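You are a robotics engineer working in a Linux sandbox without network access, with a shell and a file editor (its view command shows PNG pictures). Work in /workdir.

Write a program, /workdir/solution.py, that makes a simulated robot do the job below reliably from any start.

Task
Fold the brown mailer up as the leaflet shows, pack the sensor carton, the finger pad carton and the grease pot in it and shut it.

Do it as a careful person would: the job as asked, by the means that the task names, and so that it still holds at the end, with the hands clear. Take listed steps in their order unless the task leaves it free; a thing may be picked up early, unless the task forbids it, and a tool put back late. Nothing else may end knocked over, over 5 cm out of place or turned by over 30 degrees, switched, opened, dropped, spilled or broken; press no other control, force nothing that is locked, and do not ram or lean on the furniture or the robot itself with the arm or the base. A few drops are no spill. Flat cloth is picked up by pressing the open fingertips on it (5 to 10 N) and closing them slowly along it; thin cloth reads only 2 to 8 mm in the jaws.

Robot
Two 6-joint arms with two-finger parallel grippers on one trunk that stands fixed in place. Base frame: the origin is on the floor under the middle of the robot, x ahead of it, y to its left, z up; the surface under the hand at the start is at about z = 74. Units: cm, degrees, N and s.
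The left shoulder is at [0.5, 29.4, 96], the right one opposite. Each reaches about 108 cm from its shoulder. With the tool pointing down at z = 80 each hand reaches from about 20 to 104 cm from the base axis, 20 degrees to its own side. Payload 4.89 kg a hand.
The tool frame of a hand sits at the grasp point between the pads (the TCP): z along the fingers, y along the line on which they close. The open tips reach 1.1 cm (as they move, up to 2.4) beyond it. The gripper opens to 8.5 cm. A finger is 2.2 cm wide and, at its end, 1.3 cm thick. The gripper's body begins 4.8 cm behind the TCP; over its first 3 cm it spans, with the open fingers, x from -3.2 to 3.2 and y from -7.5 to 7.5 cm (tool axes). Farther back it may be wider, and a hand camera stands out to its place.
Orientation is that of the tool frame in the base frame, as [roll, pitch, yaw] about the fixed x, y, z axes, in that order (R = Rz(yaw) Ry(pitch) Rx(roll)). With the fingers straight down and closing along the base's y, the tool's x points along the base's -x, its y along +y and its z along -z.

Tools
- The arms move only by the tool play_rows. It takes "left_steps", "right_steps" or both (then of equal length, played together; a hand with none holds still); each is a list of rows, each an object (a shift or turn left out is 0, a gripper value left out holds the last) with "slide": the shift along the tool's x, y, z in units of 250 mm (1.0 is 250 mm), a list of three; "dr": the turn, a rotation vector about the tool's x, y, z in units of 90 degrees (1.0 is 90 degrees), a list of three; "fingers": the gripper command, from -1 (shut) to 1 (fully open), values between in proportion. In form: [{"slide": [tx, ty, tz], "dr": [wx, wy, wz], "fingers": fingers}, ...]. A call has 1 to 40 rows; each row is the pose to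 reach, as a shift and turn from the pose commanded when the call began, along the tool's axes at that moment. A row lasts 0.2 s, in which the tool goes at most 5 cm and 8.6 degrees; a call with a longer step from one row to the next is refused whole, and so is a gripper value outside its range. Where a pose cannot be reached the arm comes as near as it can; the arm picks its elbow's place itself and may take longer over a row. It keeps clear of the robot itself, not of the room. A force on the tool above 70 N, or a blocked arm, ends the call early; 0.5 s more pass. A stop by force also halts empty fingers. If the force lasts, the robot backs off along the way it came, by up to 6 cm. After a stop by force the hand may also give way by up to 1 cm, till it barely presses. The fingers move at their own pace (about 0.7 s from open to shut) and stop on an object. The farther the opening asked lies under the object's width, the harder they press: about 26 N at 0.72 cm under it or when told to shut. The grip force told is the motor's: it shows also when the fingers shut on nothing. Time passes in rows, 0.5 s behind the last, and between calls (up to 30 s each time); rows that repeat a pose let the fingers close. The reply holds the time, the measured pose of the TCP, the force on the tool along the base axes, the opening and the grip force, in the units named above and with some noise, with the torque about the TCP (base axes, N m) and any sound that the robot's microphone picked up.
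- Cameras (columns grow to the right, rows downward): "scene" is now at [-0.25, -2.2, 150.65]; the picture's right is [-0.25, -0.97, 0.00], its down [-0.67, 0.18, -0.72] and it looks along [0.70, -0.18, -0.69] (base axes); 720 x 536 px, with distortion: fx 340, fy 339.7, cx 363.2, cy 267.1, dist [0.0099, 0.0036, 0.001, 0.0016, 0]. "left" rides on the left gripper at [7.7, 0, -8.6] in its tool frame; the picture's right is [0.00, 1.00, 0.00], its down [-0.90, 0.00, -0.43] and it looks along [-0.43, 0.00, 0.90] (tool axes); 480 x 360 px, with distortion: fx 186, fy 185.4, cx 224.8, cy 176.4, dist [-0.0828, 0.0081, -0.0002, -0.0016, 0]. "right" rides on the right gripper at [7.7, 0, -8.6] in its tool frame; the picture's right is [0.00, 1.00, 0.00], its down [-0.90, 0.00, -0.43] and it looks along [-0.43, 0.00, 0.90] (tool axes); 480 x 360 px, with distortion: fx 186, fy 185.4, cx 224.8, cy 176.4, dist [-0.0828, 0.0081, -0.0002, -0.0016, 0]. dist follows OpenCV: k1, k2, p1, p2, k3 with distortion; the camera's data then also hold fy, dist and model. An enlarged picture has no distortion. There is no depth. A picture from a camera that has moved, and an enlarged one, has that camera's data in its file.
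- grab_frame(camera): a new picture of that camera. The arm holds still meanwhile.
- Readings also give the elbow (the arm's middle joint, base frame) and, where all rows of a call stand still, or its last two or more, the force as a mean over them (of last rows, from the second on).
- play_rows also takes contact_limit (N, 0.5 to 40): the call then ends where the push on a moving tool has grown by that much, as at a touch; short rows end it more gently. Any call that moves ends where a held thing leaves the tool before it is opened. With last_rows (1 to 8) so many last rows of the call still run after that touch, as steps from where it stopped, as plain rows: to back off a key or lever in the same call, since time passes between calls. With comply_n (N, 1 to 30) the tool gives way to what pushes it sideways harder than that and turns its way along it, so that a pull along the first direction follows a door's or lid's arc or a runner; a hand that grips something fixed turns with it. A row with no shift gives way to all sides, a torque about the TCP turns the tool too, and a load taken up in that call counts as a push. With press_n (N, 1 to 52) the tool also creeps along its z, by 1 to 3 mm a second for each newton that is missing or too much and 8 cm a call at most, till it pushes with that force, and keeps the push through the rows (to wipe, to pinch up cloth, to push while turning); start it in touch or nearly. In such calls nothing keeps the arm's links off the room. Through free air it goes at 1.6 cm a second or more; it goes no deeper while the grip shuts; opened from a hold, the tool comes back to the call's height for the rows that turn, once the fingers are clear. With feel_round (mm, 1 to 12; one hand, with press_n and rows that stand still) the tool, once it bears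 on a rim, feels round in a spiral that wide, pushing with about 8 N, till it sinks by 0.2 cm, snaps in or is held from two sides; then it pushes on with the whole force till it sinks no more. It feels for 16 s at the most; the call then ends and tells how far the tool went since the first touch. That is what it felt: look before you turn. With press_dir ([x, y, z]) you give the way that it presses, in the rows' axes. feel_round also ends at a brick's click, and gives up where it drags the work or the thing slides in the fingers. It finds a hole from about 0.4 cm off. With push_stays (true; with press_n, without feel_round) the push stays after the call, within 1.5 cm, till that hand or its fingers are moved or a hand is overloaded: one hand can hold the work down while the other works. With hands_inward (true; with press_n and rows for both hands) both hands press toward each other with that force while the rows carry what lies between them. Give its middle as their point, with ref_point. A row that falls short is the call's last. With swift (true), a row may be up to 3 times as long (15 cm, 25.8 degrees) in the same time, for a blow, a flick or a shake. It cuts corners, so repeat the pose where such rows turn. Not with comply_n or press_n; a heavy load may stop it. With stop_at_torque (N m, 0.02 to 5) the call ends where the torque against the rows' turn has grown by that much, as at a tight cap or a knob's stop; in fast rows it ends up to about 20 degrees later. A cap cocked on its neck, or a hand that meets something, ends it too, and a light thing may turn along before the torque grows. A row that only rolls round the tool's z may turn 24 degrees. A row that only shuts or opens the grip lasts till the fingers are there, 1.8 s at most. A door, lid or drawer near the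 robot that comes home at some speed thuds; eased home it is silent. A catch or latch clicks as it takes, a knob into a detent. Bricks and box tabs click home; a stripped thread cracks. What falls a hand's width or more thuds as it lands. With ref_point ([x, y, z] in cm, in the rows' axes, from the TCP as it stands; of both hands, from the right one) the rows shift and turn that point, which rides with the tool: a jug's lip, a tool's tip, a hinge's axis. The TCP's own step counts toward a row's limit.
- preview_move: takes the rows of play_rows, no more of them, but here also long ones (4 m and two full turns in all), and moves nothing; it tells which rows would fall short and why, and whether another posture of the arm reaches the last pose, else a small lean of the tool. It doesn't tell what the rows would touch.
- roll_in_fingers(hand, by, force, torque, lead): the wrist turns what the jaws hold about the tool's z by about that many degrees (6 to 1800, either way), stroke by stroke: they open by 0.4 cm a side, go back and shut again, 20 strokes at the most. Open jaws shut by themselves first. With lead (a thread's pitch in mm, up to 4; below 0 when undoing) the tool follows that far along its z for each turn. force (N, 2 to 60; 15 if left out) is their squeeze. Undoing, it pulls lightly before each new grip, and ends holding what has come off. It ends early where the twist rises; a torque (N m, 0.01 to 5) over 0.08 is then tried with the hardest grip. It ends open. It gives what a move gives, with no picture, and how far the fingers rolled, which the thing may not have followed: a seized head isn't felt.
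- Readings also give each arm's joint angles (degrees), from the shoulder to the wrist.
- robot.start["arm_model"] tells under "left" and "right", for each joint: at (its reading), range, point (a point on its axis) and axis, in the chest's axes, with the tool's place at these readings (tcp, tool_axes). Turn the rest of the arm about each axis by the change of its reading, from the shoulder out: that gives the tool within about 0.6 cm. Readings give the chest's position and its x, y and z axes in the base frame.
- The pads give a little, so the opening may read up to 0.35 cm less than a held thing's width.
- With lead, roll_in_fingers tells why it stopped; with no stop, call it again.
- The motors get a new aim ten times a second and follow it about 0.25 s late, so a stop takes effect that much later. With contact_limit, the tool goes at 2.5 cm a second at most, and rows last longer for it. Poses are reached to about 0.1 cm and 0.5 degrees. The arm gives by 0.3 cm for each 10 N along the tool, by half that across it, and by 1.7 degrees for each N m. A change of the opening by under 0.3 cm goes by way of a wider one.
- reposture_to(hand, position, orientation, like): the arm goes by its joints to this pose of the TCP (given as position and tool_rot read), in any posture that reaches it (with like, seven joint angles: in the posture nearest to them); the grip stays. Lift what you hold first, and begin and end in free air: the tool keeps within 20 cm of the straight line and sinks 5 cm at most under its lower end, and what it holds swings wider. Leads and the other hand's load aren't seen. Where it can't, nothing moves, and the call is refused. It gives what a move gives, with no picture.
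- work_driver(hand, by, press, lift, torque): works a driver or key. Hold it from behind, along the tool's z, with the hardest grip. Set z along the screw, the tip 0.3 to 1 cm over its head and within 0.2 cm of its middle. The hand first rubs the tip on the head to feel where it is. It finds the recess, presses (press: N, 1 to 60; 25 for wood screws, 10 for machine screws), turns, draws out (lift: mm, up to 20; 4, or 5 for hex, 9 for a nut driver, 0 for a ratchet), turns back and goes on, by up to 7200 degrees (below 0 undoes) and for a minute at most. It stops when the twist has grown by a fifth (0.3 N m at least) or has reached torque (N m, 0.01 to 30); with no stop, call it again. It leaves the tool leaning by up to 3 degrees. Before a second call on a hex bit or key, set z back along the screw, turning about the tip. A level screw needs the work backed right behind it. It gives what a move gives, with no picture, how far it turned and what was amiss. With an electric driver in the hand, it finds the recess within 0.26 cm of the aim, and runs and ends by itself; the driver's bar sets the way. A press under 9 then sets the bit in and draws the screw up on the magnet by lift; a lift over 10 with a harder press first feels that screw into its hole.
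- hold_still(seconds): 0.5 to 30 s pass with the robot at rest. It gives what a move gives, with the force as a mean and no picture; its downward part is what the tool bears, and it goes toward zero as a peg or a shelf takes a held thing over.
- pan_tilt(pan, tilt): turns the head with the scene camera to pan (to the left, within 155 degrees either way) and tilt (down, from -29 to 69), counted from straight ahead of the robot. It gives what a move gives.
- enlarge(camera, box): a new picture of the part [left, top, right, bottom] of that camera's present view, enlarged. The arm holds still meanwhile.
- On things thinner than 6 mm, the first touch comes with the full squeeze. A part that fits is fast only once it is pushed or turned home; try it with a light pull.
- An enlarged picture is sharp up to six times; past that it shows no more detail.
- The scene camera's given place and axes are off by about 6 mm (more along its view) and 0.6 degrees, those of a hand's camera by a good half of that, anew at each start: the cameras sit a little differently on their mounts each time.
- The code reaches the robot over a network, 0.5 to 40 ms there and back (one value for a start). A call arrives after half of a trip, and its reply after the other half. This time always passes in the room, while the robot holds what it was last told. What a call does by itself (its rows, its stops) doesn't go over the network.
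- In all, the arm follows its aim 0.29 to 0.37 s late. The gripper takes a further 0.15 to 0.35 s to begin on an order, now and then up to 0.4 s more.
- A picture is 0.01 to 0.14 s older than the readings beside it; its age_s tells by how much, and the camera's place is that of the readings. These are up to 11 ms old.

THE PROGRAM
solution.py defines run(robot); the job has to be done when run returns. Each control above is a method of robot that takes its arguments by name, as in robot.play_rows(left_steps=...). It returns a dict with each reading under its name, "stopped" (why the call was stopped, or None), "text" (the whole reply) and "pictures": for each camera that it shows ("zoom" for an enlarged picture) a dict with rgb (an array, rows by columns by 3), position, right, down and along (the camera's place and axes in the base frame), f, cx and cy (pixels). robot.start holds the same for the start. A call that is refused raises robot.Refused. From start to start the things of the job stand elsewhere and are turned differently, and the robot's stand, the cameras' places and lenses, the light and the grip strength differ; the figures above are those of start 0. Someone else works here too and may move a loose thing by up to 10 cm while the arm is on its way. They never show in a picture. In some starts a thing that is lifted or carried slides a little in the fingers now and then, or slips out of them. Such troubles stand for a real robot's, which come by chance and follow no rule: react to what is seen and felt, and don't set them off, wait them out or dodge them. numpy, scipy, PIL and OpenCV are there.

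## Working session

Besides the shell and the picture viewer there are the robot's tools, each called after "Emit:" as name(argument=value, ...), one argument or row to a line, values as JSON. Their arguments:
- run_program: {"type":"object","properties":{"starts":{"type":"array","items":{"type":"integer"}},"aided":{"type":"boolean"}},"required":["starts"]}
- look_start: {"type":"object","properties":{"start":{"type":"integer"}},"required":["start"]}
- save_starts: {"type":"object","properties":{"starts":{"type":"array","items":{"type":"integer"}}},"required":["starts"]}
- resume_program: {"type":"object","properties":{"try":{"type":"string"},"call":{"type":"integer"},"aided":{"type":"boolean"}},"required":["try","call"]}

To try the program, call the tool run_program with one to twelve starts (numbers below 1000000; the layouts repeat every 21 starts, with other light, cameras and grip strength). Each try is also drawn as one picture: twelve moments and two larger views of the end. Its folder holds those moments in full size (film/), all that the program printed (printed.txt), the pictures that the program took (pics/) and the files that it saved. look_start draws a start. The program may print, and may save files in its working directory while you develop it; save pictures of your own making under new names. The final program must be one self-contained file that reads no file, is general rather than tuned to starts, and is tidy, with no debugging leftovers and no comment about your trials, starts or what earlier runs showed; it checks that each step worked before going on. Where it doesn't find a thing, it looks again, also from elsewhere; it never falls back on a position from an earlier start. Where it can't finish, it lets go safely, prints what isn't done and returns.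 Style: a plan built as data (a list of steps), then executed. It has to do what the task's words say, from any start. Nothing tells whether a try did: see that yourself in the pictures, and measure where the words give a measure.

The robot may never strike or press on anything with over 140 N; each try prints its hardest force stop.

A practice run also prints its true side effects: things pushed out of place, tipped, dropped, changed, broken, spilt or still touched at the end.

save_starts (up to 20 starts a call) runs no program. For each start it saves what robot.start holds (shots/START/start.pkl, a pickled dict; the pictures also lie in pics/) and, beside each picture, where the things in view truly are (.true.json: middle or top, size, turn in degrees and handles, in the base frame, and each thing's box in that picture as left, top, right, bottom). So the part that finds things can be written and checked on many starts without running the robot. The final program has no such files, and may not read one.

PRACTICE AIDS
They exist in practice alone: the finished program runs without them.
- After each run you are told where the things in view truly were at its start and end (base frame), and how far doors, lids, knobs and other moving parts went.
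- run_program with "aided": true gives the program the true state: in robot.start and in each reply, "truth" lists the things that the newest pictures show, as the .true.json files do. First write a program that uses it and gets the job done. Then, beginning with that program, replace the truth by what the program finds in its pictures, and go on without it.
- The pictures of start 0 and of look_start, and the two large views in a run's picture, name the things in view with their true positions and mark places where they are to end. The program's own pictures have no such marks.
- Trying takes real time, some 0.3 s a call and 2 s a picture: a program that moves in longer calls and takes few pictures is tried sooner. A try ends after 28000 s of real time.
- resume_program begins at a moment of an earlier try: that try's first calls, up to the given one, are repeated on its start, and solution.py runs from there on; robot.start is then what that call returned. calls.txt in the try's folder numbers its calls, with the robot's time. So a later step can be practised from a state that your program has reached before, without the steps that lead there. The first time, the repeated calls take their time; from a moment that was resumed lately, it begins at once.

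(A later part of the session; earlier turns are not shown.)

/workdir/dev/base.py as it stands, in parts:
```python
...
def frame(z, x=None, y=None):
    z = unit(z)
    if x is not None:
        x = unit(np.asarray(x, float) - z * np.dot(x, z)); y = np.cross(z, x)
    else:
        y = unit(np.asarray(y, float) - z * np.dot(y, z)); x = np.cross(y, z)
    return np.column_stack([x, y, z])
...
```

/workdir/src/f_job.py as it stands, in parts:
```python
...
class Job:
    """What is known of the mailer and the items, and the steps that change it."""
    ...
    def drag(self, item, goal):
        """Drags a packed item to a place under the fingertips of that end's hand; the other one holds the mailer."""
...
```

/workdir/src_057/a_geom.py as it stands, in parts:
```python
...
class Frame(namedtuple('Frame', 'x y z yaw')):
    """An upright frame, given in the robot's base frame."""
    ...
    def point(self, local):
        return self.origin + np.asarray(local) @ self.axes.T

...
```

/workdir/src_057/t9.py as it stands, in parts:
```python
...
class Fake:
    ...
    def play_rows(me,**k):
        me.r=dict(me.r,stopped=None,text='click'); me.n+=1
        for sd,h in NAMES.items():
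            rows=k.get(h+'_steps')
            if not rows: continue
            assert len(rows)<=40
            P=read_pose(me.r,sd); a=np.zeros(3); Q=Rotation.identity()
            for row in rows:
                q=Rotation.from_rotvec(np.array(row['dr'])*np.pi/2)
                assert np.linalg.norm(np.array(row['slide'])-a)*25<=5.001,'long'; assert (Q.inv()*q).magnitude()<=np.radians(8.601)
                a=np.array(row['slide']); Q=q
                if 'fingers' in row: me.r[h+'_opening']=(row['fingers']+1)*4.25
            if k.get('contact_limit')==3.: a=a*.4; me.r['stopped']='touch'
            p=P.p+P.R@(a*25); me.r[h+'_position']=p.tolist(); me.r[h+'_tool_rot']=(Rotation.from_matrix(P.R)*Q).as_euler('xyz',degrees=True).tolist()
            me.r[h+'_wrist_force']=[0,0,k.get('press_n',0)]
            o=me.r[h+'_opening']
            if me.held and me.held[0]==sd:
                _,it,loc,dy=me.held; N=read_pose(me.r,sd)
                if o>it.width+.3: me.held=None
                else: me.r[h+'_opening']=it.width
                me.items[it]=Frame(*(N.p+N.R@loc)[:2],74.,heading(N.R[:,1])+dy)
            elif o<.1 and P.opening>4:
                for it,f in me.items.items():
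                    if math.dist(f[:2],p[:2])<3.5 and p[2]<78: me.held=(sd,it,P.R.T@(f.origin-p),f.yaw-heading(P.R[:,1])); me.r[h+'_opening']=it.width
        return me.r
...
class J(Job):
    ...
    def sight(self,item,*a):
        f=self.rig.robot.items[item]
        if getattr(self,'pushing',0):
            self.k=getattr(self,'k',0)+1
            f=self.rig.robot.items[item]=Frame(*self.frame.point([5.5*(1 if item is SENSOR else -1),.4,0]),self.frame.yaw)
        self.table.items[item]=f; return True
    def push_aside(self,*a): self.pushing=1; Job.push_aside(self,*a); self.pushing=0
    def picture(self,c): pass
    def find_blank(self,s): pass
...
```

```bash
cd /workdir/src && sed -n 288,580p f_job.py
```

```text
    # Handling the items

    def obstacles(self, item=None, folds=None):
        """Balls that stand for the raised parts of the mailer and, if an item is named, for the other items."""
        card = np.vstack(mailer_faces(folds or self.folds))
        balls = [[*point, .1] for point in self.frame.point(card[card[:, 2] > 1])] + [[0, 0, 0, 0]]
        for other, place in self.table.items.items():
            if item not in (None, other):
                balls += [[*place.point([u * (other.width / 2 - 1.1), v * (other.length / 2 - 1.1), 1.1]), 1.2]
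                          for u in (-1, 1) for v in (-1, 0, 1)]
        return np.array(balls)

    def pick(self, item, upright=False):
        """Takes an item in the fingers, even one that lies on its side; gives the hand, or None if none reaches it."""
        rig, watching = self.rig, None
        for _ in range(4 * TRIES):
            grasp = choose_grasp(item, self.where(item), self.table, self.obstacles(item), upright)
            if grasp is None:
                return None
            side, pose = grasp
            above = pose.backed(10)
            if side != watching or len(stepped(rig.aims[side], [above], 3., 45.)) > 1:
                self.go_home(-side)
                rig.travel({side: above._replace(opening=8.5)}, self.frame.z + 19)
            else:
                rig.move(side, [above, pose.backed(3.2)], 3., hold=1)
                if not rig.move(side, [pose], .5, contact_limit=6.):
                    rig.move(side, [pose._replace(opening=0.)], hold=6)
                    grip = rig.pose(side).opening
                    show(self, f'gripped {grip:.2f}')  #D
                    if grip > item.width - .6 or abs(grip - item.height) < .4:
                        self.grasps[side] = rig.aims[side]
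                        return side
                rig.move(side, [rig.aims[side]._replace(opening=pose.opening)], hold=4)
                rig.move(side, [above], 3., hold=2)
            watching = side if self.locate(item, side) else None
        raise Trouble(f'the {item.name} could not be gripped')

    def carry(self, side, item, poses):
        """Carries the held item through poses, sets it down at the last, and looks where it has ended up."""
        rig, frame = self.rig, self.table.items[item]
        poses = [pose._replace(opening=0.) for pose in poses]
        stopped = rig.move(side, [*poses[:-1], poses[-1].shifted(UP * 2.8)], 3.5, hold=1, carrying=True)
        if rig.has_load(side):
            if stopped:
                raise Trouble(stopped)
            rig.move(side, [poses[-1]], .4, hold=1, carrying=True, contact_limit=4.)
            show(self, f'set down {rig.pose(side).opening:.2f} {rig.aims[side].p[2] - poses[-1].p[2]:.2f}')  #D
        else:
            print(f'The {item.name} has slipped from the fingers.')
            note('SLIP', item.name)  #D
        del self.grasps[side]
        hand = rig.aims[side]._replace(opening=max(rig.pose(side).opening, item.width) + .6)
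        rig.move(side, [hand], hold=5)
        clear, above = (lifted(side, hand, self.frame.z + height) for height in (8, 13))
        rig.move(side, [clear, above._replace(opening=8.5)], 3., hold=3)
        self.table.items[item] = Frame(*hand.p[:2], frame.z, frame.yaw)
        self.locate(item, side)

    def clear_way(self, side, start, end, lift, detours=()):
        """A low way for a hand with an item that keeps clear of the mailer and of what else stands on the table."""
        card, ways = np.vstack([self.obstacles(), arm_balls(-side, self.rig.aims[-side])]), []
        for height, via in [(lift, [])] + [(lift, [pose]) for pose in detours] + [(12., []), (19., [])]:
            corners = [lifted(side, pose, pose.tip[2] + height) for pose in (start, *via, end)]
            way = corners[:1] + [pose for a, b in zip(corners, corners[1:]) for pose in crossing(side, a, b)]
            rows = stepped(start, way + [end], 3.)
            balls = [np.vstack([arm_balls(side, row), [*row.tip + UP * 2.6, 3.4]]) for row in rows]
            if reachable(side, rows, .2) and all(gap(each, card) > 0 for each in balls):
                headroom = min(self.table.headroom(each[-1:], self.frame.z) for each in balls[len(balls) // 4:])
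                ways.append((min(headroom, 0.), way + [end]))
        return max(ways, key=lambda each: each[0])[1] if ways else None

    def park(self, item, taken):
        """Sets an item down away from the taken cells, where an upright hand reaches it; gives if it got there."""
        side = self.pick(item)
        if side is None:
            raise Trouble(f'the {item.name} is out of reach')
        start, frame = self.rig.aims[side], self.table.items[item]
        spot = np.append(choose_parking(item, self.table, side, taken), frame.z)
        for spin in (0, 30, -30, 60, -60, 90, -90):
            R = turn(UP, spin)
            way = self.clear_way(side, start, Pose(spot + R @ (start.p - frame.origin), R @ start.R, 0.), 4.)
            if way:
                self.carry(side, item, way)
                return math.dist(self.where(item)[:2], spot[:2]) < 2.5
        raise Trouble(f'there is no way to move the {item.name}')

    def arrange(self):
        """Moves the items that are in the way, and slides the blank to where it will be folded."""
        parked = []
        for _ in range(4 * TRIES):
            there = math.dist(self.frame[:2], self.goal[:2]) < 1.2 and abs(wrap(self.frame.yaw - self.goal.yaw)) < 3
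            path, side, pose = ([self.frame], None, None) if there else choose_slide(self.table, self.frame, self.goal)
            taken = distance_to(footprint(self.goal, {})) < 4.5
            taken |= np.any([footprint(frame, {}) for frame in path], 0)
            to_move = [item for item in ITEMS
                       if on_grid(distance_to(taken), [self.where(item)]) < (1 if item in parked else 5)]
            if to_move:
                if self.park(to_move[0], taken):
                    parked.append(to_move[0])
            elif there:
                return
            else:
                self.slide(side, pose, path)
        raise Trouble('the blank does not stay where it can be folded')

    def bring_near(self):
        """Moves those items that could not be taken upright once the lid stands in the way."""
        for item in ITEMS:
            for _ in range(TRIES):
                if (choose_grasp(item, self.where(item), self.table, self.obstacles(item, LID_STANDING), True)
                        or self.park(item, distance_to(footprint(self.frame, {})) < 4.5)):
                    break
        self.arrange()

    def slide(self, side, pose, path):
        """Drags the blank along a path of frames under the fingertips, unless it has been moved meanwhile."""
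        rig, planned = self.rig, self.frame
        self.go_home(-side)
        self.travel({side: pose.raised(14)}, 20)
        self.find_blank(side)
        if math.dist(planned[:2], self.frame[:2]) > 2.5 or abs(wrap(planned.yaw - self.frame.yaw)) > 5:
            return
        self.move(side, [pose.shifted(UP * 1.2)], 3., hold=1)
        rig.touch(side)
        options = rig.pressing(side, 20.)
        rig.move(side, [rig.aims[side]], hold=3, **options)
        depth = rig.aims[side].p[2] - self.frame.place(pose).p[2]
        rig.move(side, [frame.place(pose).shifted(UP * depth) for frame in path], 1.2, 5., hold=1, **options)
        self.frame = min(path, key=lambda frame: np.linalg.norm(frame.point(pose.p) - rig.aims[side].p))
        rig.let_go(side)
        show(self, 'slid')  #D
        self.move(side, [pose.raised(20)], hold=2)
        self.find_blank(side)

    # Folding

    def feel_edge(self, side, level, beyond):
        """Skims a finger over the table toward a flat flap's edge; gives how far out of place that is, or None.

        beyond gives the hand's pose for a distance beyond the edge and a height.
        """
        self.move(side, [beyond(.9, .5)], 1.5, hold=2)
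        self.rig.sync(side)
        height = .03
        for distance in (.7, .45, *np.arange(-.25, -1.3, -.2)):
            self.move(side, [beyond(distance, height)], .3, hold=2)
            force = self.force(side)
            clearance = self.rig.pose(side).p[2] - self.frame.place(beyond(0, 0)).p[2]
            feel.append(f'{clearance:.2f}/{force[2]:.0f}')  #D
            if distance < 0 and force @ level > 3:
                return distance + force @ level / 30
            height = max(-.25, height + (force[2] / 40 if force[2] > 1.5 else .02 - clearance))
        return None

    def crease_flap(self, side, hinge, out, length, camera=FRONT):
        """Bends a flat flap by friction on its edge, so that it stays ajar; gives its crease's place as felt."""
        hinge, level = np.array([*hinge, 0.]), spoke(out, 0)

        def finger(point):
            return pushing(point, level, attitude(camera))

        def beyond(distance, height):
            return finger(hinge + level * (length + distance) + UP * height)

        edge = self.feel_edge(side, level, beyond)
        note('   feel', *feel); feel.clear()  #D
        if edge is None:
            return hinge
        pivot, radius = hinge + level * edge, length - .4
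        for _ in range(TRIES):
            self.move(side, [finger(pivot + level * radius - UP * .03)], hold=2)
            note(f'   bite {self.force(side) @ level:.1f}')  #D
            radius -= max(0., 9 - self.force(side) @ level) / 30
            arc = [finger(pivot + spoke(out, angle) * radius - UP * .03)
                   for angle in (0, 0, 1.5, 3.5, 6, 9, 13, 18, 24, 30, 36, 42)]
            self.move(side, arc, hold=2)
            show(self, f'42 {edge:.2f} {self.force(side) @ spoke(out, 42):.1f}')  #D
            bent = self.force(side) @ spoke(out, 42) > 2
            self.move(side, [arc[-1].shifted(level * 1.2 - UP * .8), beyond(edge + .7, 1.), beyond(edge + .6, .3)], 1.,
                      hold=1)
            if bent:
                break
            self.move(side, [beyond(edge + .5, .03)], .15, hold=1)
            radius -= .1
        return pivot

    def lift_flap(self, side, pivot, out, length, finger, drift=(0, 0)):
        """Gets under a flap that is ajar and lifts it to 50 degrees.

        finger gives the hand's pose for a point of contact. The result gives the pose for any angle of the flap.
        """
        def under(angle):
            centre = pivot + np.array([*drift, 0]) * np.clip((angle - 70) / 50, 0, 1)
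            point = centre + spoke(out, angle) * (length - np.interp(angle, [30, 50], [.25, 0]) - (angle > 90))
            sink = np.interp(angle, [45, 90], [.7, 1]) if angle <= 90 else np.interp(angle, [90, 180], [0, .15])
            return finger(np.append(point[:2], max(.12, point[2] - sink)))

        self.move(side, [under(0).shifted(spoke(out, 0) * .8)], 1.5, hold=1)
        self.move(side, [under(angle) for angle in (0, 8, 13, 18, 24, 30, 36, 43, 50)], .7, hold=3)
        show(self, '50')  #D
        return under

    def take_lid(self, side, u, grip, to_wall=86.):
        """Pinches the tuck flap, stands the lid upright by it, and slides the fingers down to a grip on the lid."""
        wall = self.folds.get('back wall', 0.)
        lid = wall + self.folds.get('lid', 0.)
        lean = 90 - lid - self.folds['tuck flap']

        def on_flap(part, opening=0., short=1.4):
            angles = wall + (to_wall - wall) * part, lid + (92 - lid) * part + 12 * sin(180 * part)
            return over_ridge(side, u, *angles, -short, lean * (1 - part), opening)

        above = on_flap(0, 7., 6.5)
        self.travel({side: above}, above.tip[2] + 1)
        self.move(side, [on_flap(0, 7.)], 1.5, hold=1)
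        self.pinch(side, [on_flap(0, opening) for opening in (5, 3, 1.5, 0)])
        self.move(side, [on_flap(part) for part in np.linspace(0, 1, 11)], 1.8, hold=1)
        show(self, 'upright')  #D
        self.move(side, [on_flap(1, .9)], hold=2)
        show(self, 'opened')  #D
        self.move(side, [grip._replace(opening=.9)], .8, 5., hold=1)
        self.pinch(side, [grip])

    def raise_back_wall(self):
        """Lifts the lid by its tuck flap, then folds the back wall far over, since its crease springs back."""
        side = self.near

        def finger(point):
            return pushing(point, (0, 1, 0), attitude(FRONT))

        def lid(wall, angle, opening=0.):
            return over_ridge(side, 1., wall, angle, 1.5, 90. - angle, opening)

        flat = self.folds.get('back wall', 0.) < 15
        self.travel({side: finger(np.array([side, 26., 2.])) if flat else aside(side)}, 12)
        self.hold_down(-side, standing(-side * 4.5, -3, attitude(FRONT, 35, [-side * .7, -1])), 9, preload=(0, -4, 0))
        if flat:
            under = self.lift_flap(side, self.crease_flap(side, (side, 20.25), (0, 1), 4.85), (0, 1), 4.85, finger)
            self.move(side, [under(angle) for angle in [*range(58, 135, 8), 135]], .8, hold=3)
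            self.move(side, [under(110), under(85), under(60)], 1.8)
            self.folds.update({'back wall': 0., 'lid': 0., 'tuck flap': 90.})
        if self.folds['lid'] < 25:
            self.take_lid(side, 1., lid(90, 90))
        else:
            buckled = self.folds['back wall']
            self.take_lid(side, 1., lid(buckled, 90), buckled)
            self.move(side, [lid(wall, 90) for wall in np.linspace(buckled, 90, 6)], .8, hold=2)
            show(self, 'unbuckled')  #D
        over = ((95, 85), (105, 80), (120, 78), (135, 80), (148, 84), (157, 87), (165, 89))
        self.move(side, [lid(*angles) for angles in over], .8, hold=2)
        self.rig.wait(8)
        show(self, 'over')  #D
        self.move(side, [lid(*angles) for angles in ((150, 85), (130, 77), (112, 70), (98, 64))], 1.2)
        self.move(side, [lid(98, 64, 4.)], hold=3)
        self.move(side, [lid(98, 64, 4.).backed(8)], 1.5)
        self.folds.update(LID_STANDING)
        self.let_go()
        self.travel({side: aside(side)}, 22)
        self.stand_back()

    def raise_front_wall(self):
        side = self.near

        def finger(point):
            return pushing(point, (0, -1, 0), attitude(FRONT))

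        self.travel({side: finger(np.array([side * 7.6, -8, 5.]))}, 9)
        self.hold_down(-side, standing(-side * 3.5, 2.7, attitude(FRONT, 33, [-side, -.15])), 9, preload=(0, 4, 0))
        pivot = self.crease_flap(side, (side * 2.6, -5.1), FRONT, 5.2)
        under = self.lift_flap(side, pivot, FRONT, 5.2, finger, (side * 4, 0))
        self.move(side, [under(angle) for angle in [*range(58, 157, 8), 157]], .8, hold=3)
        self.rig.wait(7)
        show(self, 'over')  #D
        self.move(side, [under(angle) for angle in (150, 130, 110, 90, 70)] + [under(70).raised(8)], 1.5)
        self.folds.update({'left front ear': -32, 'right front ear': -32})
        self.stand_back()

    def fold_ears(self, side):
        """Bends both ears at one end far inward, so that they spring back to square."""
        self.hold_down(-side, flap_holder(-side), 8)
        for end in (1, -1):
            sweep, back = ear_sweep(side, end), behind_ear(side, end, 125)
            self.travel({side: sweep[0]}, 8)
            self.move(side, sweep[1:], 1.2, hold=2)
            self.rig.wait(4)
            show(self, 'ear over')  #D
            self.move(side, [behind_ear(side, end, 145), back, back.raised(7.5)], 1.2, hold=2)
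        self.stand_back()

    def crease_side_wall(self, side):
        """Raises a side wall by its inner half and breaks the two creases of its top."""
```

```bash
cd /workdir/src && cat d_rig.py b_poses.py
```

```text
# ------------------------------------------------------------------------------------------------------------ moving

def stepped(start, poses, speed=4.5, spin=8.):
    """The rows from a start through the poses, with at most speed cm and spin degrees from one to the next."""
    rows = []
    for pose in poses:
        count = max(np.linalg.norm(pose.p - start.p) / speed, np.linalg.norm(rotation_between(start.R, pose.R)) / spin)
        count = max(1, math.ceil(count - 1e-6))
        rows += [start.toward(pose, (k + 1) / count) for k in range(count)]
        start = pose
    return rows


def within_reach(side, pose, room=1.):
    """A pose drawn in toward the arm's base, or pushed out from it, as far as the arm demands."""
    inward = unit((arm_base(side) - pose.p) * (1, 1, 0))
    for _ in range(3):
        arm = posture(side, pose)
        pose = pose.shifted(inward * 1.1 * (max(0., 1. - arm.spare) - max(0., room - arm.room)))
    return pose


def lifted(side, pose, height):
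    return within_reach(side, pose.raised(height))


def crossing(side, start, goal):
    """The waypoints from one pose to another that keep the wrist off the body and its roll inside its range."""
    middle = start.toward(goal, .5)
    unwound = middle._replace(R=attitude(arm_base(side) - middle.p))
    ways = [[goal]] + [[within_reach(side, via, 6.), goal] for via in (middle, unwound)]
    return next((way for way in ways if reachable(side, stepped(start, way), 0.)), ways[-1])


class Rig:
    """The robot's two arms and its cameras, in the base frame."""

    def __init__(self, robot):
        self.robot, self.reading = robot, robot.start
        self.aims = {side: self.pose(side) for side in NAMES}
        self.lenses = dict(robot.start['pictures'])
        self.lens_poses = dict(self.aims)
        self.mounts = {camera: np.zeros(6) for camera in self.lenses}
        self.clicked = False

    def pose(self, side):
        name = NAMES[side]
        R = Rotation.from_euler('xyz', self.reading[f'{name}_tool_rot'], degrees=True).as_matrix()
        return Pose(np.array(self.reading[f'{name}_position'], float), R, min(self.reading[f'{name}_opening'], 8.5))

    def force(self, side):
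        return np.array(self.reading[f'{NAMES[side]}_wrist_force'], float)

    def call(self, tool, **arguments):
        try:
            reply = getattr(self.robot, tool)(**arguments)
        except self.robot.Refused as refusal:
            raise Trouble(f'{tool} was refused: {refusal}') from refusal
        if 'left_position' in reply:
            self.reading = reply
        self.clicked |= 'click' in reply['text']
        noted(self, tool, reply)  #D
        return reply

    def sync(self, side):
        """Takes the hand's measured pose as the one that the next rows start from."""
        self.aims[side] = self.pose(side)._replace(opening=self.aims[side].opening)

    def is_safe(self, paths):
        """Whether the arms can follow the paths without meeting each other."""
        poses = dict(self.aims)
        for k in range(max(map(len, paths.values()))):
            poses.update({side: path[k] for side, path in paths.items() if k < len(path)})
            if gap(*(arm_balls(side, pose) for side, pose in poses.items())) < -.8:
                return False
        return all(reachable(side, path, 0.) for side, path in paths.items())

    def row(self, side, pose, with_fingers):
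        aim = self.aims[side]
        row = {'slide': ((pose.p - aim.p) @ aim.R / 25).tolist(), 'dr': (rotation_between(aim.R, pose.R) / 90).tolist()}
        return dict(row, fingers=float(np.clip(pose.opening / 4.25 - 1, -1, 1))) if with_fingers else row

    def play(self, paths, carrying=False, **options):
        """Plays each hand's rows; gives the reason if they were stopped.

        What slides between the fingers stops a call as a lost load does, so the rows go on unless a load is gone.
        """
        if not self.is_safe(paths):
            unsafe(self, paths)  #D
            raise Trouble('the arms cannot take that way')
        resumed = 0
        while any(paths.values()):
            length = min(max(map(len, paths.values())), 40)
            batch = {side: (path + [(path or [self.aims[side]])[-1]] * length)[:length] for side, path in paths.items()}
            steps = {f'{NAMES[side]}_steps': [self.row(side, pose, not options) for pose in rows]
                     for side, rows in batch.items()}
            reply = self.call('play_rows', **steps, **options)
            stopped = reply['stopped'] or ('a pose was out of reach' if 'out of reach' in reply['text'] else None)
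            for side, rows in batch.items():
                self.aims[side] = rows[-1]
                if stopped or 'press_n' in options:
                    self.sync(side)
            slid = re.search(r'row (\d+).*left the tool', stopped or '')
            if stopped and (not slid or resumed > 5 or carrying and not all(map(self.has_load, paths))):
                return stopped
            paths = {side: path[int(slid[1]) - 1 if slid else length:] for side, path in paths.items()}
            if slid:
                paths = {side: stepped(self.aims[side], path[:1], 1.5) + path[1:] for side, path in paths.items()}
                resumed += 1
        return None

    def move(self, side, poses, speed=4.5, spin=8., hold=0, **options):
        rows = stepped(self.aims[side], poses, speed, spin)
        return self.play({side: rows + rows[-1:] * hold}, **options)

    def route(self, side, goal, height):
        """The three legs of a way that goes up to a height, across, and down to a goal."""
        start = self.aims[side]
        up, over = lifted(side, start, height), lifted(side, goal, height)
        return stepped(start, [up]), stepped(up, crossing(side, up, over)), stepped(over, [goal], 3.5) + [goal] * 2

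    def travel(self, goals, height):
        """Takes hands through free air to their goals: together if they can, else in turn."""
        legs = {side: self.route(side, goal, height) for side, goal in goals.items()}
        lengths = np.max([list(map(len, route)) for route in legs.values()], 0)
        paths = {side: [row for leg, length in zip(route, lengths) for row in leg + leg[-1:] * (length - len(leg))]
                 for side, route in legs.items()}
        if len(goals) > 1 and not self.is_safe(paths):
            for side in sorted(goals, key=lambda each: not self.is_safe({each: paths[each]})):
                self.travel({side: goals[side]}, height)
        elif stopped := self.play(paths):
            raise Trouble(stopped)
        for side in goals:
            self.sync(side)

    def wait(self, seconds):
        self.call('hold_still', seconds=seconds)

    def touch(self, side, depth=3., force=3.):
        """Lowers a hand till it touches something."""
        if not self.move(side, [self.aims[side].shifted(-UP * depth)], .15, contact_limit=force):
            raise Trouble('there was nothing under the fingers')

    def pressing(self, side, force):
        """The options of a call in which a hand presses straight down."""
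        return {'press_n': force, 'press_dir': (-UP @ self.aims[side].R).tolist()}

    def is_pressing(self, side):
        return self.force(side)[2] > 8

    def is_gripping(self, side):
        return self.reading[f'{NAMES[side]}_finger_force'] > 3 and self.pose(side).opening > .1

    def has_load(self, side):
        return self.pose(side).opening > 1.4

    def press(self, side, force, preload):
        """Leaves a hand that touches the card pressing on it, with no sideways push but the preload."""
        options = dict(self.pressing(side, force), push_stays=True)
        inward = unit((arm_base(side) - self.aims[side].p) * (1, 1, 0))
        self.move(side, [self.aims[side].shifted(inward * .2 * (not self.is_pressing(side)))], .06, hold=4, **options)
        sideways = (self.force(side) - preload) * (1, 1, 0)
        if np.linalg.norm(sideways) > 3:
            self.move(side, [self.aims[side].shifted(sideways / 40)], .06, hold=2, **options)
        if self.force(side)[2] < force / 2:
            raise Trouble('the hand does not hold the mailer down')

    def let_go(self, side):
        """Lifts a hand that presses on something."""
        self.move(side, [self.aims[side].shifted(UP * 3.6)], .6, hold=2)
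        self.sync(side)

    def view(self, camera, picture):
        balls = np.vstack([arm_balls(side, self.pose(side)) for side in NAMES])
        seen(self, camera, picture, balls)  #D
        return View(camera, picture, self.mounts[camera], balls)

    def grab(self, camera):
        self.lenses[camera] = self.call('grab_frame', camera=camera)['pictures'][camera]
        self.lens_poses.update({side: self.pose(side) for side, name in NAMES.items() if name == camera})
        return self.view(camera, self.lenses[camera])

    def face(self, point):
        """Turns the head toward a point and takes a picture."""
        offset = np.subtract(point[:3], self.lenses['scene']['position'])
        self.call('pan_tilt', pan=heading(offset), tilt=min(heading((math.hypot(*offset[:2]), -offset[2])), 69.))
        return self.grab('scene')

    def zoom(self, camera, points):
        """An enlarged picture of the part of a camera's view that holds the points."""
        lens = self.lenses[camera]
        for side, name in NAMES.items():
            if name == camera:
                then, now = self.lens_poses[side], self.pose(side)
                points = then.p + (points - now.p) @ now.R @ then.R.T
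        pixels = View(camera, lens, self.mounts[camera], np.zeros((0, 4))).project(points)
        whole = np.array(lens['rgb'].shape[1::-1])
        half = whole / 2 * np.clip((np.ptp(pixels, axis=0) / whole).max(), 1 / 6, 1)
        centre = np.clip((pixels.min(0) + pixels.max(0)) / 2, half, whole - half)
        box = [int(edge) for edge in (*(centre - half), *(centre + half))]
        return self.view(camera, self.call('enlarge', camera=camera, box=box)['pictures']['zoom'])


# --------------------------------------------------------------------------------- hand poses, in the mailer's frame

BACK_WALL_AT_REST = 88.


def spoke(out, deg):
    """The direction that is turned up by an angle from a level one."""
    return np.array([out[0] * cos(deg), out[1] * cos(deg), sin(deg)])


def pushing(point, normal, R):
    """Closed fingers that touch the plane through a point from the side of its normal."""
    slant, half = (unit(normal) @ R)[:2], np.array([1.1, 1.3])
    corner = -half * np.clip(slant * 4, -1, 1)
    return tip_at(point + unit(normal) * (half @ abs(slant) + corner @ slant), R, 0., corner)


def standing(u, v, R):
    """Closed fingers with their lowest corner on the card."""
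    return tip_at([u, v, CARD + 1.1 * abs(R[2, 0]) + 1.3 * abs(R[2, 1])], R)


def aside(side):
    return tip_at([side * 19, -8, 14], attitude(FRONT))


def flap_holder(side, camera=1, lean=15., out=12.8):
    """Open fingertips on a side wall that still lies flat."""
    return tip_at([side * out, 0, CARD + 1.1 * sin(lean)], attitude([side * camera, 0], lean), 7.)


def floor_holder(side):
    """Closed fingers on the floor, between the ears of their own end."""
    return standing(side * 4.7, -1.3, attitude(FRONT, 15))


def rim_holder(side, overhang):
    """Closed fingers on the front end of a finished side wall; with no overhang the lid's wing passes them."""
    return tip_at([side * (8.7 - overhang), -3.6, 5.45 + overhang * .4], attitude([side, 0], 22), 0., (-1.1, 0))


def ridge(u, wall, lid):
    """A point of the tuck flap's crease, for the angles of back wall and lid to the table."""
    return np.array([u, 5.1, CARD / 2]) + 5.18 * spoke((0, 1), wall) + 9.97 * spoke((0, 1), lid)


def over_ridge(side, u, wall, lid, deep, lean=0., opening=0.):
    """Fingers astride the tuck flap's crease, their ends deep beyond it (or short of it, below 0)."""
    R = attitude([side, 0], lean, (0, 1))
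    return tip_at(ridge(side * u, wall, lid) + R[:, 2] * deep, R, opening)


def on_tuck(side, lid, tuck, opening=0.):
    return over_ridge(side, 3., BACK_WALL_AT_REST, lid, -1.8, 90. - lid - tuck, opening)


def on_lid(side, opening=0.):
    return tip_at(ridge(side * 3., BACK_WALL_AT_REST, 90) - UP, attitude([side, 0], 20), opening)


def behind_ear(side, end, angle):
    """The finger behind an ear of the front (end -1) or back (end 1) wall, for the ear's angle.

    It pushes low, so as not to tip the wall, but for the last ear, whose wall is propped by then.
    """
    along = np.array([side * cos(angle), -end * sin(angle), 0])
    normal = np.array([side * sin(angle), end * cos(angle), 0])
    propped = (side, end) == (LEFT, -1)
    if end < 0:
        swing = np.interp(angle, [-10, 20, 120], [-20, 10, 85])
        camera = [-side * cos(swing), -sin(swing)]
        R = attitude(camera, np.interp(angle, [55, 90, 130], [2 if propped else 18, 13, 8]), normal)
    else:
        swing = np.interp(angle, [20, 120], [10, 85])
        camera = [side * cos(swing), -sin(swing)]
        R = attitude(camera, np.interp(angle, [0, 60, 120], [42, 30, 14]), np.add(camera, [side * .6, 0]))
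    height = np.interp(angle, [50, 90, 130, 155], [3.1 if propped else 2.3, 2.3, 2.3, 1.1])
    hinge = np.array([side * 8.85, end * 5.1, height])
    return pushing(hinge + along * np.interp(angle, [40, 90], [3.3, 2.6]) + normal * CARD / 2, normal, R)


def ear_sweep(side, end):
    """The finger's way round an ear's edge and on, till the ear is bent well past square."""
    sweep = [behind_ear(side, end, angle) for angle in [*range(10, 151, 10), 159]]
    if end < 0:
        return [behind_ear(side, end, angle) for angle in range(-60, 10, 10)] + sweep
    return [sweep[0].shifted([side * du, dv, 0]) for du, dv in ((3.5, 5.7), (-1.1, 5.3), (-.2, 2.5))] + sweep


def beyond_tab(side):
    """Closed fingers by the end of a side wall that still lies flat."""
    return pushing(np.array([side * 21, 0, 2.]), (side, 0, 0), attitude([side, 0]))


def outer_pad(side, point, lean, opening):
    """Fingers that lean outward, with the lower edge of the outer pad at a point."""
    return tip_at(point + spoke((-side, 0), lean) * opening / 2, attitude(FRONT, lean, [side, 0]), opening)


def astride_wall(side, height, lean, opening, out=0.):
    """Open fingers over a side wall, the outer one against it."""
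    return outer_pad(side, np.array([side * (9.37 + out), 1., height]), lean, opening)


def round_wall(side, height, opening):
    """Upright fingers on both faces of a finished side wall."""
    return tip_at([side * 8.88, 1., height], attitude(FRONT), opening)


def behind_wing(side, angle):
    along, normal = np.array([side * cos(angle), -sin(angle), 0]), np.array([side * sin(angle), cos(angle), 0])
    hinge = ridge(side * 8.27, BACK_WALL_AT_REST, 90) * (1, 1, 0) + UP * 11.6
    return pushing(hinge + along * 3.4 + normal * CARD / 2, normal, attitude(FRONT, 60, [side, 0]))


def behind_lid(side, lid, down, lean, opening):
    """Open fingers, the far one with its end on the outside of the lid, some way down from the tuck flap."""
    point = (ridge(side, BACK_WALL_AT_REST, lid) - down * spoke((0, 1), max(lid, 90 + lean))
             + CARD / 2 * spoke((0, 1), lid - 90))
    return tip_at(point - spoke((0, 1), lean) * opening / 2, attitude([side, 0], lean, FRONT), opening)


def across_corner(side, lid, tuck, down_lid, down_tuck):
    """One finger's end on the outside of the lid and the other's on the outside of the tuck flap."""
    corner = ridge(side, BACK_WALL_AT_REST, lid)
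    far = corner - down_lid * spoke((0, 1), lid) + CARD / 2 * spoke((0, 1), lid - 90)
    near = corner + down_tuck * spoke((0, 1), lid + tuck) + CARD / 2 * spoke((0, 1), lid + tuck - 90)
    R = attitude([side, 0], heading((far - near)[1:]), FRONT)
    return tip_at((far + near) / 2, R, float(np.linalg.norm(far - near)))
```

```bash
cd /workdir && diff src_057/f_job.py src/f_job.py; cat ot sec build; cat src/x_debug.py
```

```text
8a9
> CLEAR_OF_FLAPS = np.array([(-7.1, -3.2), (7.1, 5.1)])  # the corners of the floor that the lid's flaps do not sweep
62a64,66
>     def hold_rim(self, side, overhang=0.):
>         self.hold_down(side, rim_holder(side, overhang), 9, 22.)
> 
337c341
<         hand = rig.aims[side]._replace(opening=max(rig.pose(side).opening, item.width) + .8)
---
>         hand = rig.aims[side]._replace(opening=max(rig.pose(side).opening, item.width) + .6)
675a680
>         """Puts an item in at u and, to make room for the fingers that bring the next, drags it on to an end."""
679,682c684,687
<         self.see_inside(item)
<         if end:
<             self.push_aside(item, end)
<             self.stand_back(14)
---
>         if end is None:
>             self.see_inside(item, self.near)
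>         else:
>             self.drag(item, (end, .4))
708,733c713,735
<     def push_aside(self, item, end):
<         """Pushes a packed carton toward an end of the held mailer, short of where the lid's wing comes down."""
<         side = self.near
< 
<         def finger(u, v, z):
<             return tip_at([end * u, v, z], attitude(FRONT, 6, [side, 0]))
< 
<         for _ in range(TRIES + 1):
<             (u, v, _), half = self.place_of(item), self.extent(item)[0]
<             show(self, f'aside {u:.1f} {v:.1f} {half:.1f}')  #D
<             if end * u + half > 6.9:
<                 return
<             self.hold_rim(.4)
<             entry, v = end * u - half - 2.1, np.clip(v, -.3, .8)
<             self.move(side, [finger(entry, v, 9)], hold=4)
<             self.move(side, [finger(entry, v, 3.2)], 2.5, hold=1)
<             if not self.rig.move(side, [self.frame.place(finger(entry, v, 1.15))], .5, contact_limit=4.):
<                 self.move(side, [finger(7.5 - 2 * half - 1.3, v, 1.15)], .5, hold=2)
<                 self.move(side, [finger(7.5 - 2 * half - 1.9, v, 1.4)], .5)
<             self.see_inside(item)
<         raise Trouble(f'the {item.name} does not slide aside')
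< 
<     def extent(self, item):
<         """How far an item reaches from its middle along the mailer's u and v."""
<         askew = 0. if item.round else self.where(item).yaw - self.frame.yaw
<         return abs(turn(UP, askew)[:2, :2]) @ (item.width / 2, item.length / 2)
---
>     def drag(self, item, goal):
>         """Drags a packed item to a place under the fingertips of that end's hand; the other one holds the mailer."""
>         rig, side = self.rig, RIGHT if goal[0] > 0 else LEFT
>         for force in (7., 7., 10., 14., None):
>             self.see_inside(item, side)
>             place = self.place_of(item)[:2]
>             show(self, f'drag {np.round(place, 1)} to {np.round(goal, 1)}')  #D
>             if math.dist(place, goal) < .5:
>                 break
>             if force is None:
>                 raise Trouble(f'the {item.name} does not slide')
>             self.hold_rim(-side, .4)
>             over = tip_at([place[0] - side * 1.1, place[1], 4.9], attitude(FRONT))
>             self.move(side, [over.raised(9)], hold=4)
>             self.move(side, [over], 2.5, hold=1)
>             rig.touch(side, 3.6)
>             show(self, f'touched {self.frame.local(rig.pose(side).tip)[2]:.2f}')  #D
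>             options = rig.pressing(side, force)
>             rig.move(side, [rig.aims[side]], hold=3, **options)
>             rig.move(side, [rig.aims[side].shifted(self.frame.axes[:, :2] @ (goal - place))], .4, hold=3, **options)
>             show(self, 'dragged')  #D
>             rig.let_go(side)
>         self.stand_back(14)
735c737
<     def see_inside(self, item):
---
>     def see_inside(self, item, side):
737d738
<         side = self.near
750c751,752
<     def check_packing(self):
---
>     def gather(self):
>         """Sees that all items lie in the mailer, and draws them clear of where the lid's flaps come down."""
752c754
<             self.see_inside(item)
---
>             self.see_inside(item, self.near)
754a757,763
>         for item in ITEMS:
>             askew = 0. if item.round else self.where(item).yaw - self.frame.yaw
>             half = abs(turn(UP, askew)[:2, :2]) @ (item.width / 2, item.length / 2)
>             place = self.place_of(item)[:2]
>             goal = np.clip(place, CLEAR_OF_FLAPS[0] + half, CLEAR_OF_FLAPS[1] - half)
>             if math.dist(place, goal) > .5:
>                 self.drag(item, goal)
758,760d766
<     def hold_rim(self, overhang=0.):
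<         self.hold_down(-self.near, rim_holder(-self.near, overhang), 9, 22.)
< 
784c790
<         self.hold_rim(.4)
---
>         self.hold_rim(-side, .4)
791c797
<         self.hold_rim(.5)
---
>         self.hold_rim(-side, .5)
818c824
<         self.hold_rim()
---
>         self.hold_rim(-side)
851c857
<         self.hold_rim()
---
>         self.hold_rim(-side)
#!/bin/bash
mkdir -p /tmp/fake; cd /tmp/fake; f=$1; shift; cat /workdir/src/[a-f]_*.py /workdir/src/t_common.py /workdir/src/$f > t_$$.py; python3 t_$$.py "$@"; rm t_$$.py
#!/bin/bash
# sec RUN from to
awk -v a="^== $2 " -v b="^== $3 " '$0~a{p=1} $0~b{p=0} p' /workdir/runs/$1/log.txt | grep -v '^==' | sed -E 's/^#([0-9]+) [0-9]+s /\1 /; s/  +/ /g' | cut -c1-${4:-110} | tr '\n' '|'; echo
#!/usr/bin/env python3
"""build [final] [until=N] [resume=RUN:STEP]"""
import sys,glob,re,py_compile,pickle
a=dict((x.split('=')+[''])[:2] for x in sys.argv[1:])
t=''.join(open(f).read() for f in sorted(glob.glob('/workdir/src/[a-g]_*.py')))
if 'final' in a:
    t=''.join(l for l in t.splitlines(True) if not l.rstrip().endswith('#D'))
    t=re.sub(r'\n{4,}','\n\n\n',t)
else:
    st=None
    if 'resume' in a:
        run,k,*n=a['resume'].split(':'); d=glob.glob(f"/workdir/runs/{run}*")[0]; st=pickle.dumps(dict(pickle.load(open(f'{d}/state_{k}.pkl','rb')),index=int((n or [k])[0]))); print('try',d.split('/')[-1],'call',pickle.loads(st)['ncall'])
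    t+=open('/workdir/src/x_debug.py').read()+f"RESUME = {st!r}\nUNTIL = {a.get('until',99)}\nTOPPLE = {'topple' in a}\n"
open('/workdir/solution.py','w').write(t); py_compile.compile('/workdir/solution.py',doraise=True); print(len(t.splitlines()),'lines')


import pickle, traceback, time, os
LOG = open('log.txt', 'w')
feel = []; TRUTH = {}; SEEN = set(); NCALL = [0]; JOB = [None]; STEP = ['']
def note(*a):
    print(*[x if not isinstance(x, Frame) else f'({x.x:.1f} {x.y:.1f} {x.yaw:.1f})' for x in a], file=LOG, flush=True)
def take_truth(r):
    if r.get('truth') is not None and r.get('truth') != []:
        SEEN.clear()
        for t in r['truth']:
            n = t['name'].replace('brown mailer ', '')
            if n in TRUTH and 'now' not in t and 'inside' not in n and math.dist(t['centre'], TRUTH[n]['centre']) > 1.5 and JOB[0] and min(math.dist(r.get(h + '_position', (0, 0, 0)), t['centre']) for h in ('left', 'right')) > (16 if 'mailer' in n else 4) and 'left_position' in r:
                note(f'#{NCALL[0]} JUMP', n, TRUTH[n]['centre'], t['centre'], np.round(r['left_position']), np.round(r['right_position']))
            TRUTH[n] = t; SEEN.add(n)
def noted(rig, tool, r):
    NCALL[0] += 1; take_truth(r)
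    if r.get('stopped') and 'changed by' not in r['stopped']: note(f'#{NCALL[0]}   stop:', r['stopped'][11:75])
    extra = [l for l in r['text'].split('\n') if 'heard' in l or 'short' in l]
    if extra: note('   !!', ' | '.join(extra)[:160])
def true_frame():
    m = TRUTH.get('brown mailer')
    if not m: return None
    A = [[0, 0]]; B = [m['centre'][:2]]
    for k, uv in {'left outer wall': (-9.08, 0), 'right outer wall': (9.08, 0), 'front wall': (0, -5.1), 'back wall': (0, 5.1)}.items():
        if k in SEEN: A.append(uv); B.append(TRUTH[k]['pivot'][:2])
    A = np.array(A) @ [1, 1j]; B = np.array(B) @ [1, 1j]
    w = np.sum((B - B.mean()) * np.conj(A - A.mean())) + 70 * np.exp(1j * math.radians(m['yaw'])); w /= abs(w); c = B.mean() - w * A.mean()
    return Frame(c.real, c.imag, 74., math.degrees(np.angle(w)))
LAST = {}
def show(job, tag):
    rig = job.rig; out = [f"#{NCALL[0]} {rig.reading['t']:.0f}s {tag}"]; F = job.frame
    for s in NAMES:
        f = job.force(s)
        if np.linalg.norm(f - LAST.get(s, 0)) > 2.5: out.append(f"{NAMES[s][0]}F[{f[0]:.0f} {f[1]:.0f} {f[2]:.0f}]"); LAST[s] = f
    for s in NAMES:
        if rig.reading[NAMES[s] + '_finger_force'] > 3 and tag.startswith('pinch') and rig.pose(s).opening > .05: out.append(f"{NAMES[s][0]}o{rig.pose(s).opening:.2f}")
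    for k, t in sorted(TRUTH.items()):
        if 'now' in t and k in SEEN and abs(t['now'] - LAST.get(k, 0)) >= 2.5:
            LAST[k] = t['now']; out.append(''.join(w[0] for w in k.split()).upper() + f"={t['now']:.0f}")
    T = true_frame()
    if T:
        e = [*F.local(T.origin)[:2], wrap(T.yaw - F.yaw)]
        if tag.startswith(('found', 'calib', 'survey')) or np.abs((np.array(e) - LAST.get('e', 0)) / [1, 1, 5]).max() > .18:
            out.append(f'e[{e[0]:.2f} {e[1]:.2f} {e[2]:.1f}]'); LAST['e'] = np.array(e)
        for it in ITEMS:
            if it.name in SEEN:
                t = TRUTH[it.name]; q = T.local(t['centre'])
                if abs(q[0]) < 11 and abs(q[1]) < 8 and np.linalg.norm(q - LAST.get(it, 99)) > .3:
                    LAST[it] = q; out.append(f"{it.name[0]}({q[0]:.1f} {q[1]:.1f} {q[2]:.1f} {wrap(t['yaw'] - T.yaw, 180):.0f})")
    note(*out)
def sighted(job, item, camera, fit, frame):
    t = TRUTH.get(item.name); e = ''
    if t and frame: e = f"e[{frame.x - t['centre'][0]:.2f} {frame.y - t['centre'][1]:.2f} {0 if item.round else wrap(frame.yaw - t['yaw'], 180):.0f}]"
    note(f'#{NCALL[0]} sight {item.name[0]} {camera} {fit:.2f}', frame, e)
def seen(rig, camera, picture, balls):
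    job = JOB[0]
    pickle.dump(dict(camera=camera, picture={k: v for k, v in picture.items() if k != 'rgb'}, png=cv2.imencode('.png', np.asarray(picture['rgb']))[1], balls=balls, mount=rig.mounts[camera],
                     truth=dict(TRUTH), true=true_frame() and tuple(true_frame()), step=STEP[0], frame=job.frame and tuple(job.frame), folds=dict(job.folds)), open(f'view_{NCALL[0]:03d}_{camera}.pkl', 'wb'))
def unsafe(rig, paths):
    poses = dict(rig.aims); g = 99
    for k in range(max(map(len, paths.values()))):
        poses.update({side: path[k] for side, path in paths.items() if k < len(path)}); g = min(g, gap(*(arm_balls(s, p) for s, p in poses.items())))
    note('UNSAFE gap', round(g, 1), [(s, round(min(posture(s, p).spare for p in v), 1), round(max(abs(posture(s, p).roll) for p in v))) for s, v in paths.items()])
def failed(job, trouble):
    note('TROUBLE', trouble, [f'{f.name}:{f.lineno}' for f in traceback.extract_tb(trouble.__traceback__)][1:])
    if job.frame: show(job, 'failed')
def ended(job):
    if job.frame: show(job, 'end')
def topple_some(job):
    rig = job.rig; k = int(abs(rig.robot.start['left_position'][0]) * 100) % 2
    for item in (POT, (SENSOR, FINGER_PADS)[k]):
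        try:
            job.where(item); t = TRUTH[item.name]; f = Frame(*t['centre'][:2], 74., t['yaw']); best = None
            for side, turned, sign in itertools.product(NAMES, range(0, 360, 20) if item.round else (90, 270), (1, -1)):
                cam = f.axes @ turn(UP, turned)[:, 1]; R0 = attitude(cam, -40 * sign, cam); R1 = attitude(cam, 50 * sign, cam)
                c0 = f.origin + UP * item.height / 2; c1 = f.origin + UP * (item.width / 2 + .1)
                a = tip_at(c0 - R0[:, 2] * .1 + UP * .1, R0, item.length); b = tip_at(c1 - R1[:, 2] * .1 + R1 @ R0.T @ UP * .1, R1, item.length)
                ps = [a.backed(10), a, a.shifted(UP * 4), a.toward(b, .5).shifted(UP * 4), b.shifted(UP * 3), b, b.backed(10)]
                if reachable(side, ps, 1.5):
                    sc = min(min(job.table.headroom(hand_balls(p._replace(opening=8.)), 74.), 2) for p in ps) + .01 * min(posture(side, p).spare for p in ps) + .5 * (sign > 0)
                    if all((hand_balls(p)[:, 2] - hand_balls(p)[:, 3])[hand_balls(p)[:, 3] > 1.5].min() > 74.2 for p in ps) and (best is None or sc > best[0]): best = (sc, side, ps)
            if best is None or best[0] < -.5: note('cannot topple', item.name, best and best[0]); continue
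            _, side, ps = best; job.go_home(-side); rig.travel({side: ps[0]._replace(opening=8.5)}, 96); rig.grab(NAMES[side])
            t2 = TRUTH[item.name]
            if math.dist(t2['centre'], t['centre']) > .5: note('moved before toppling'); job.go_home(side); job.look_for(item); continue
            if not rig.move(side, [ps[1]._replace(opening=8.2)], 1., contact_limit=8.):
                rig.move(side, [ps[1]._replace(opening=0.)], hold=6); rig.move(side, [p._replace(opening=0.) for p in ps[2:5]], 1.5); rig.move(side, [ps[5]._replace(opening=0.)], .4, contact_limit=4.)
            rig.move(side, [rig.aims[side]._replace(opening=8.2)], hold=5); rig.move(side, [rig.aims[side].backed(10)], 2.); rig.grab(NAMES[side]); note('TOPPLED', TRUTH[item.name]); job.go_home(side)
        except Trouble as e: note('topple trouble', e); job.withdraw()
def skip(job, index, step):
    if JOB[0] is None:
        JOB[0] = job; take_truth(job.rig.robot.start)
        if RESUME:
            st = pickle.loads(RESUME); NCALL[0] = st['ncall']; LAST['from'] = st['index']
            job.frame, job.goal, job.near, job.folds = Frame(*st['frame']), Frame(*st['goal']), st['near'], st['folds']
            job.table = Table(np.unpackbits(st['top'])[:GRID[..., 0].size].reshape(GRID.shape[:2]) > 0, {ITEMS[i]: Frame(*f) for i, f in st['items0']})
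            job.table.items = {ITEMS[i]: Frame(*f) for i, f in st['items']}
            job.rig.mounts = st['mounts']; job.rig.lenses = {c: dict(l, rgb=np.zeros(l['rgb'], np.uint8)) for c, l in st['lenses'].items()}
            job.rig.lens_poses = {s: Pose(*p) for s, p in st['lens_poses'].items()}; job.rig.aims = {s: Pose(*p) for s, p in st['aims'].items()}
    if index < LAST.get('from', 0) or index > UNTIL: return True
    if TOPPLE and index == 3: topple_some(job)
    STEP[0] = step.name; note(f'== {index} {step.name} at call {NCALL[0]}')
    if job.table:
        LAST.setdefault('items0', [(ITEMS.index(i), tuple(f)) for i, f in job.table.items.items()])
        pickle.dump(dict(ncall=NCALL[0], index=index, frame=tuple(job.frame), goal=tuple(job.goal), near=job.near, folds=job.folds, top=np.packbits(job.table.bare), items0=LAST['items0'],
                         items=[(ITEMS.index(i), tuple(f)) for i, f in job.table.items.items()], mounts=job.rig.mounts, lenses={c: dict(l, rgb=np.shape(l['rgb'])) for c, l in job.rig.lenses.items()},
                         lens_poses={s: tuple(p) for s, p in job.rig.lens_poses.items()}, aims={s: tuple(p) for s, p in job.rig.aims.items()}), open(f'state_{index}.pkl', 'wb'))
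    return False
```

```bash
cd /workdir/src && python3 - <<'EOF'
import re
t=open('t9.py').read()
old=t[t.index("        if getattr(self,'pushing',0):"):t.index("        self.table.items[item]=f; return True")]
t=t.replace(old,"""        if getattr(self,'goal_',None) is not None:
            self.k+=1
            if self.k==2: f=self.rig.robot.items[item]=Frame(*self.frame.point([self.goal_[0]*.8,self.goal_[1],0]),self.frame.yaw)
            if self.k>2: f=self.rig.robot.items[item]=Frame(*self.frame.point([*self.goal_,0]),self.frame.yaw)
""")
t=t.replace("    def push_aside(self,*a): self.pushing=1; Job.push_aside(self,*a); self.pushing=0\n","    def drag(self,item,goal): self.goal_=goal; self.k=0; self.rig.robot.deep=.72; Job.drag(self,item,goal); self.goal_=None; self.rig.robot.deep=.4\n")
t=t.replace("a=a*.4; me.r","a=a*getattr(me,'deep',.4); me.r")
open('t9.py','w').write(t)
EOF
cd /workdir; nproc; (./ot t9.py 0 1 2 3 4 5 6 7 8 9 10 > /tmp/d1.txt 2>&1 & ./ot t9.py 11 12 13 14 15 16 17 18 19 20 > /tmp/d2.txt 2>&1; wait); cat /tmp/d1.txt /tmp/d2.txt
```

```text
2
0 park1:g50 park2:s10 park2:f14 calls 372 29s
1 park1:g14 park2:s13 park2:f50 calls 369 29s
2 park1:g30 calls 354 23s
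3 park1:g42 park2:f9 calls 364 30s
4 park1:g11 park2:f18 calls 362 24s
5 park1:g15 park2:f8 calls 362 21s
6 park1:g10 park2:s6 park2:f15 calls 370 28s
7 park1:g21 park2:f17 calls 363 39s
8 park1:s43 park1:g9 park2:f7 calls 370 28s
9 park1:g11 park2:f11 calls 362 28s
10 park1:g10 park2:s11 calls 361 26s
11 park1:f2 park1:g21 calls 362 45s
12 park1:g10 calls 353 25s
13 park1:g27 park2:f10 calls 363 31s
14 park1:g12 calls 353 23s
15 park1:g31 park2:s10 park2:f22 calls 371 34s
16 park1:g20 park2:s23 calls 363 27s
17 park1:g38 calls 354 22s
18 park1:f18 park1:g17 calls 363 34s
19 park1:g23 park2:f13 calls 362 29s
20 park1:g13 park2:s4 park2:f7 calls 370 27s
```

```bash
cd /workdir && ./build
```

```text
2116 lines
```

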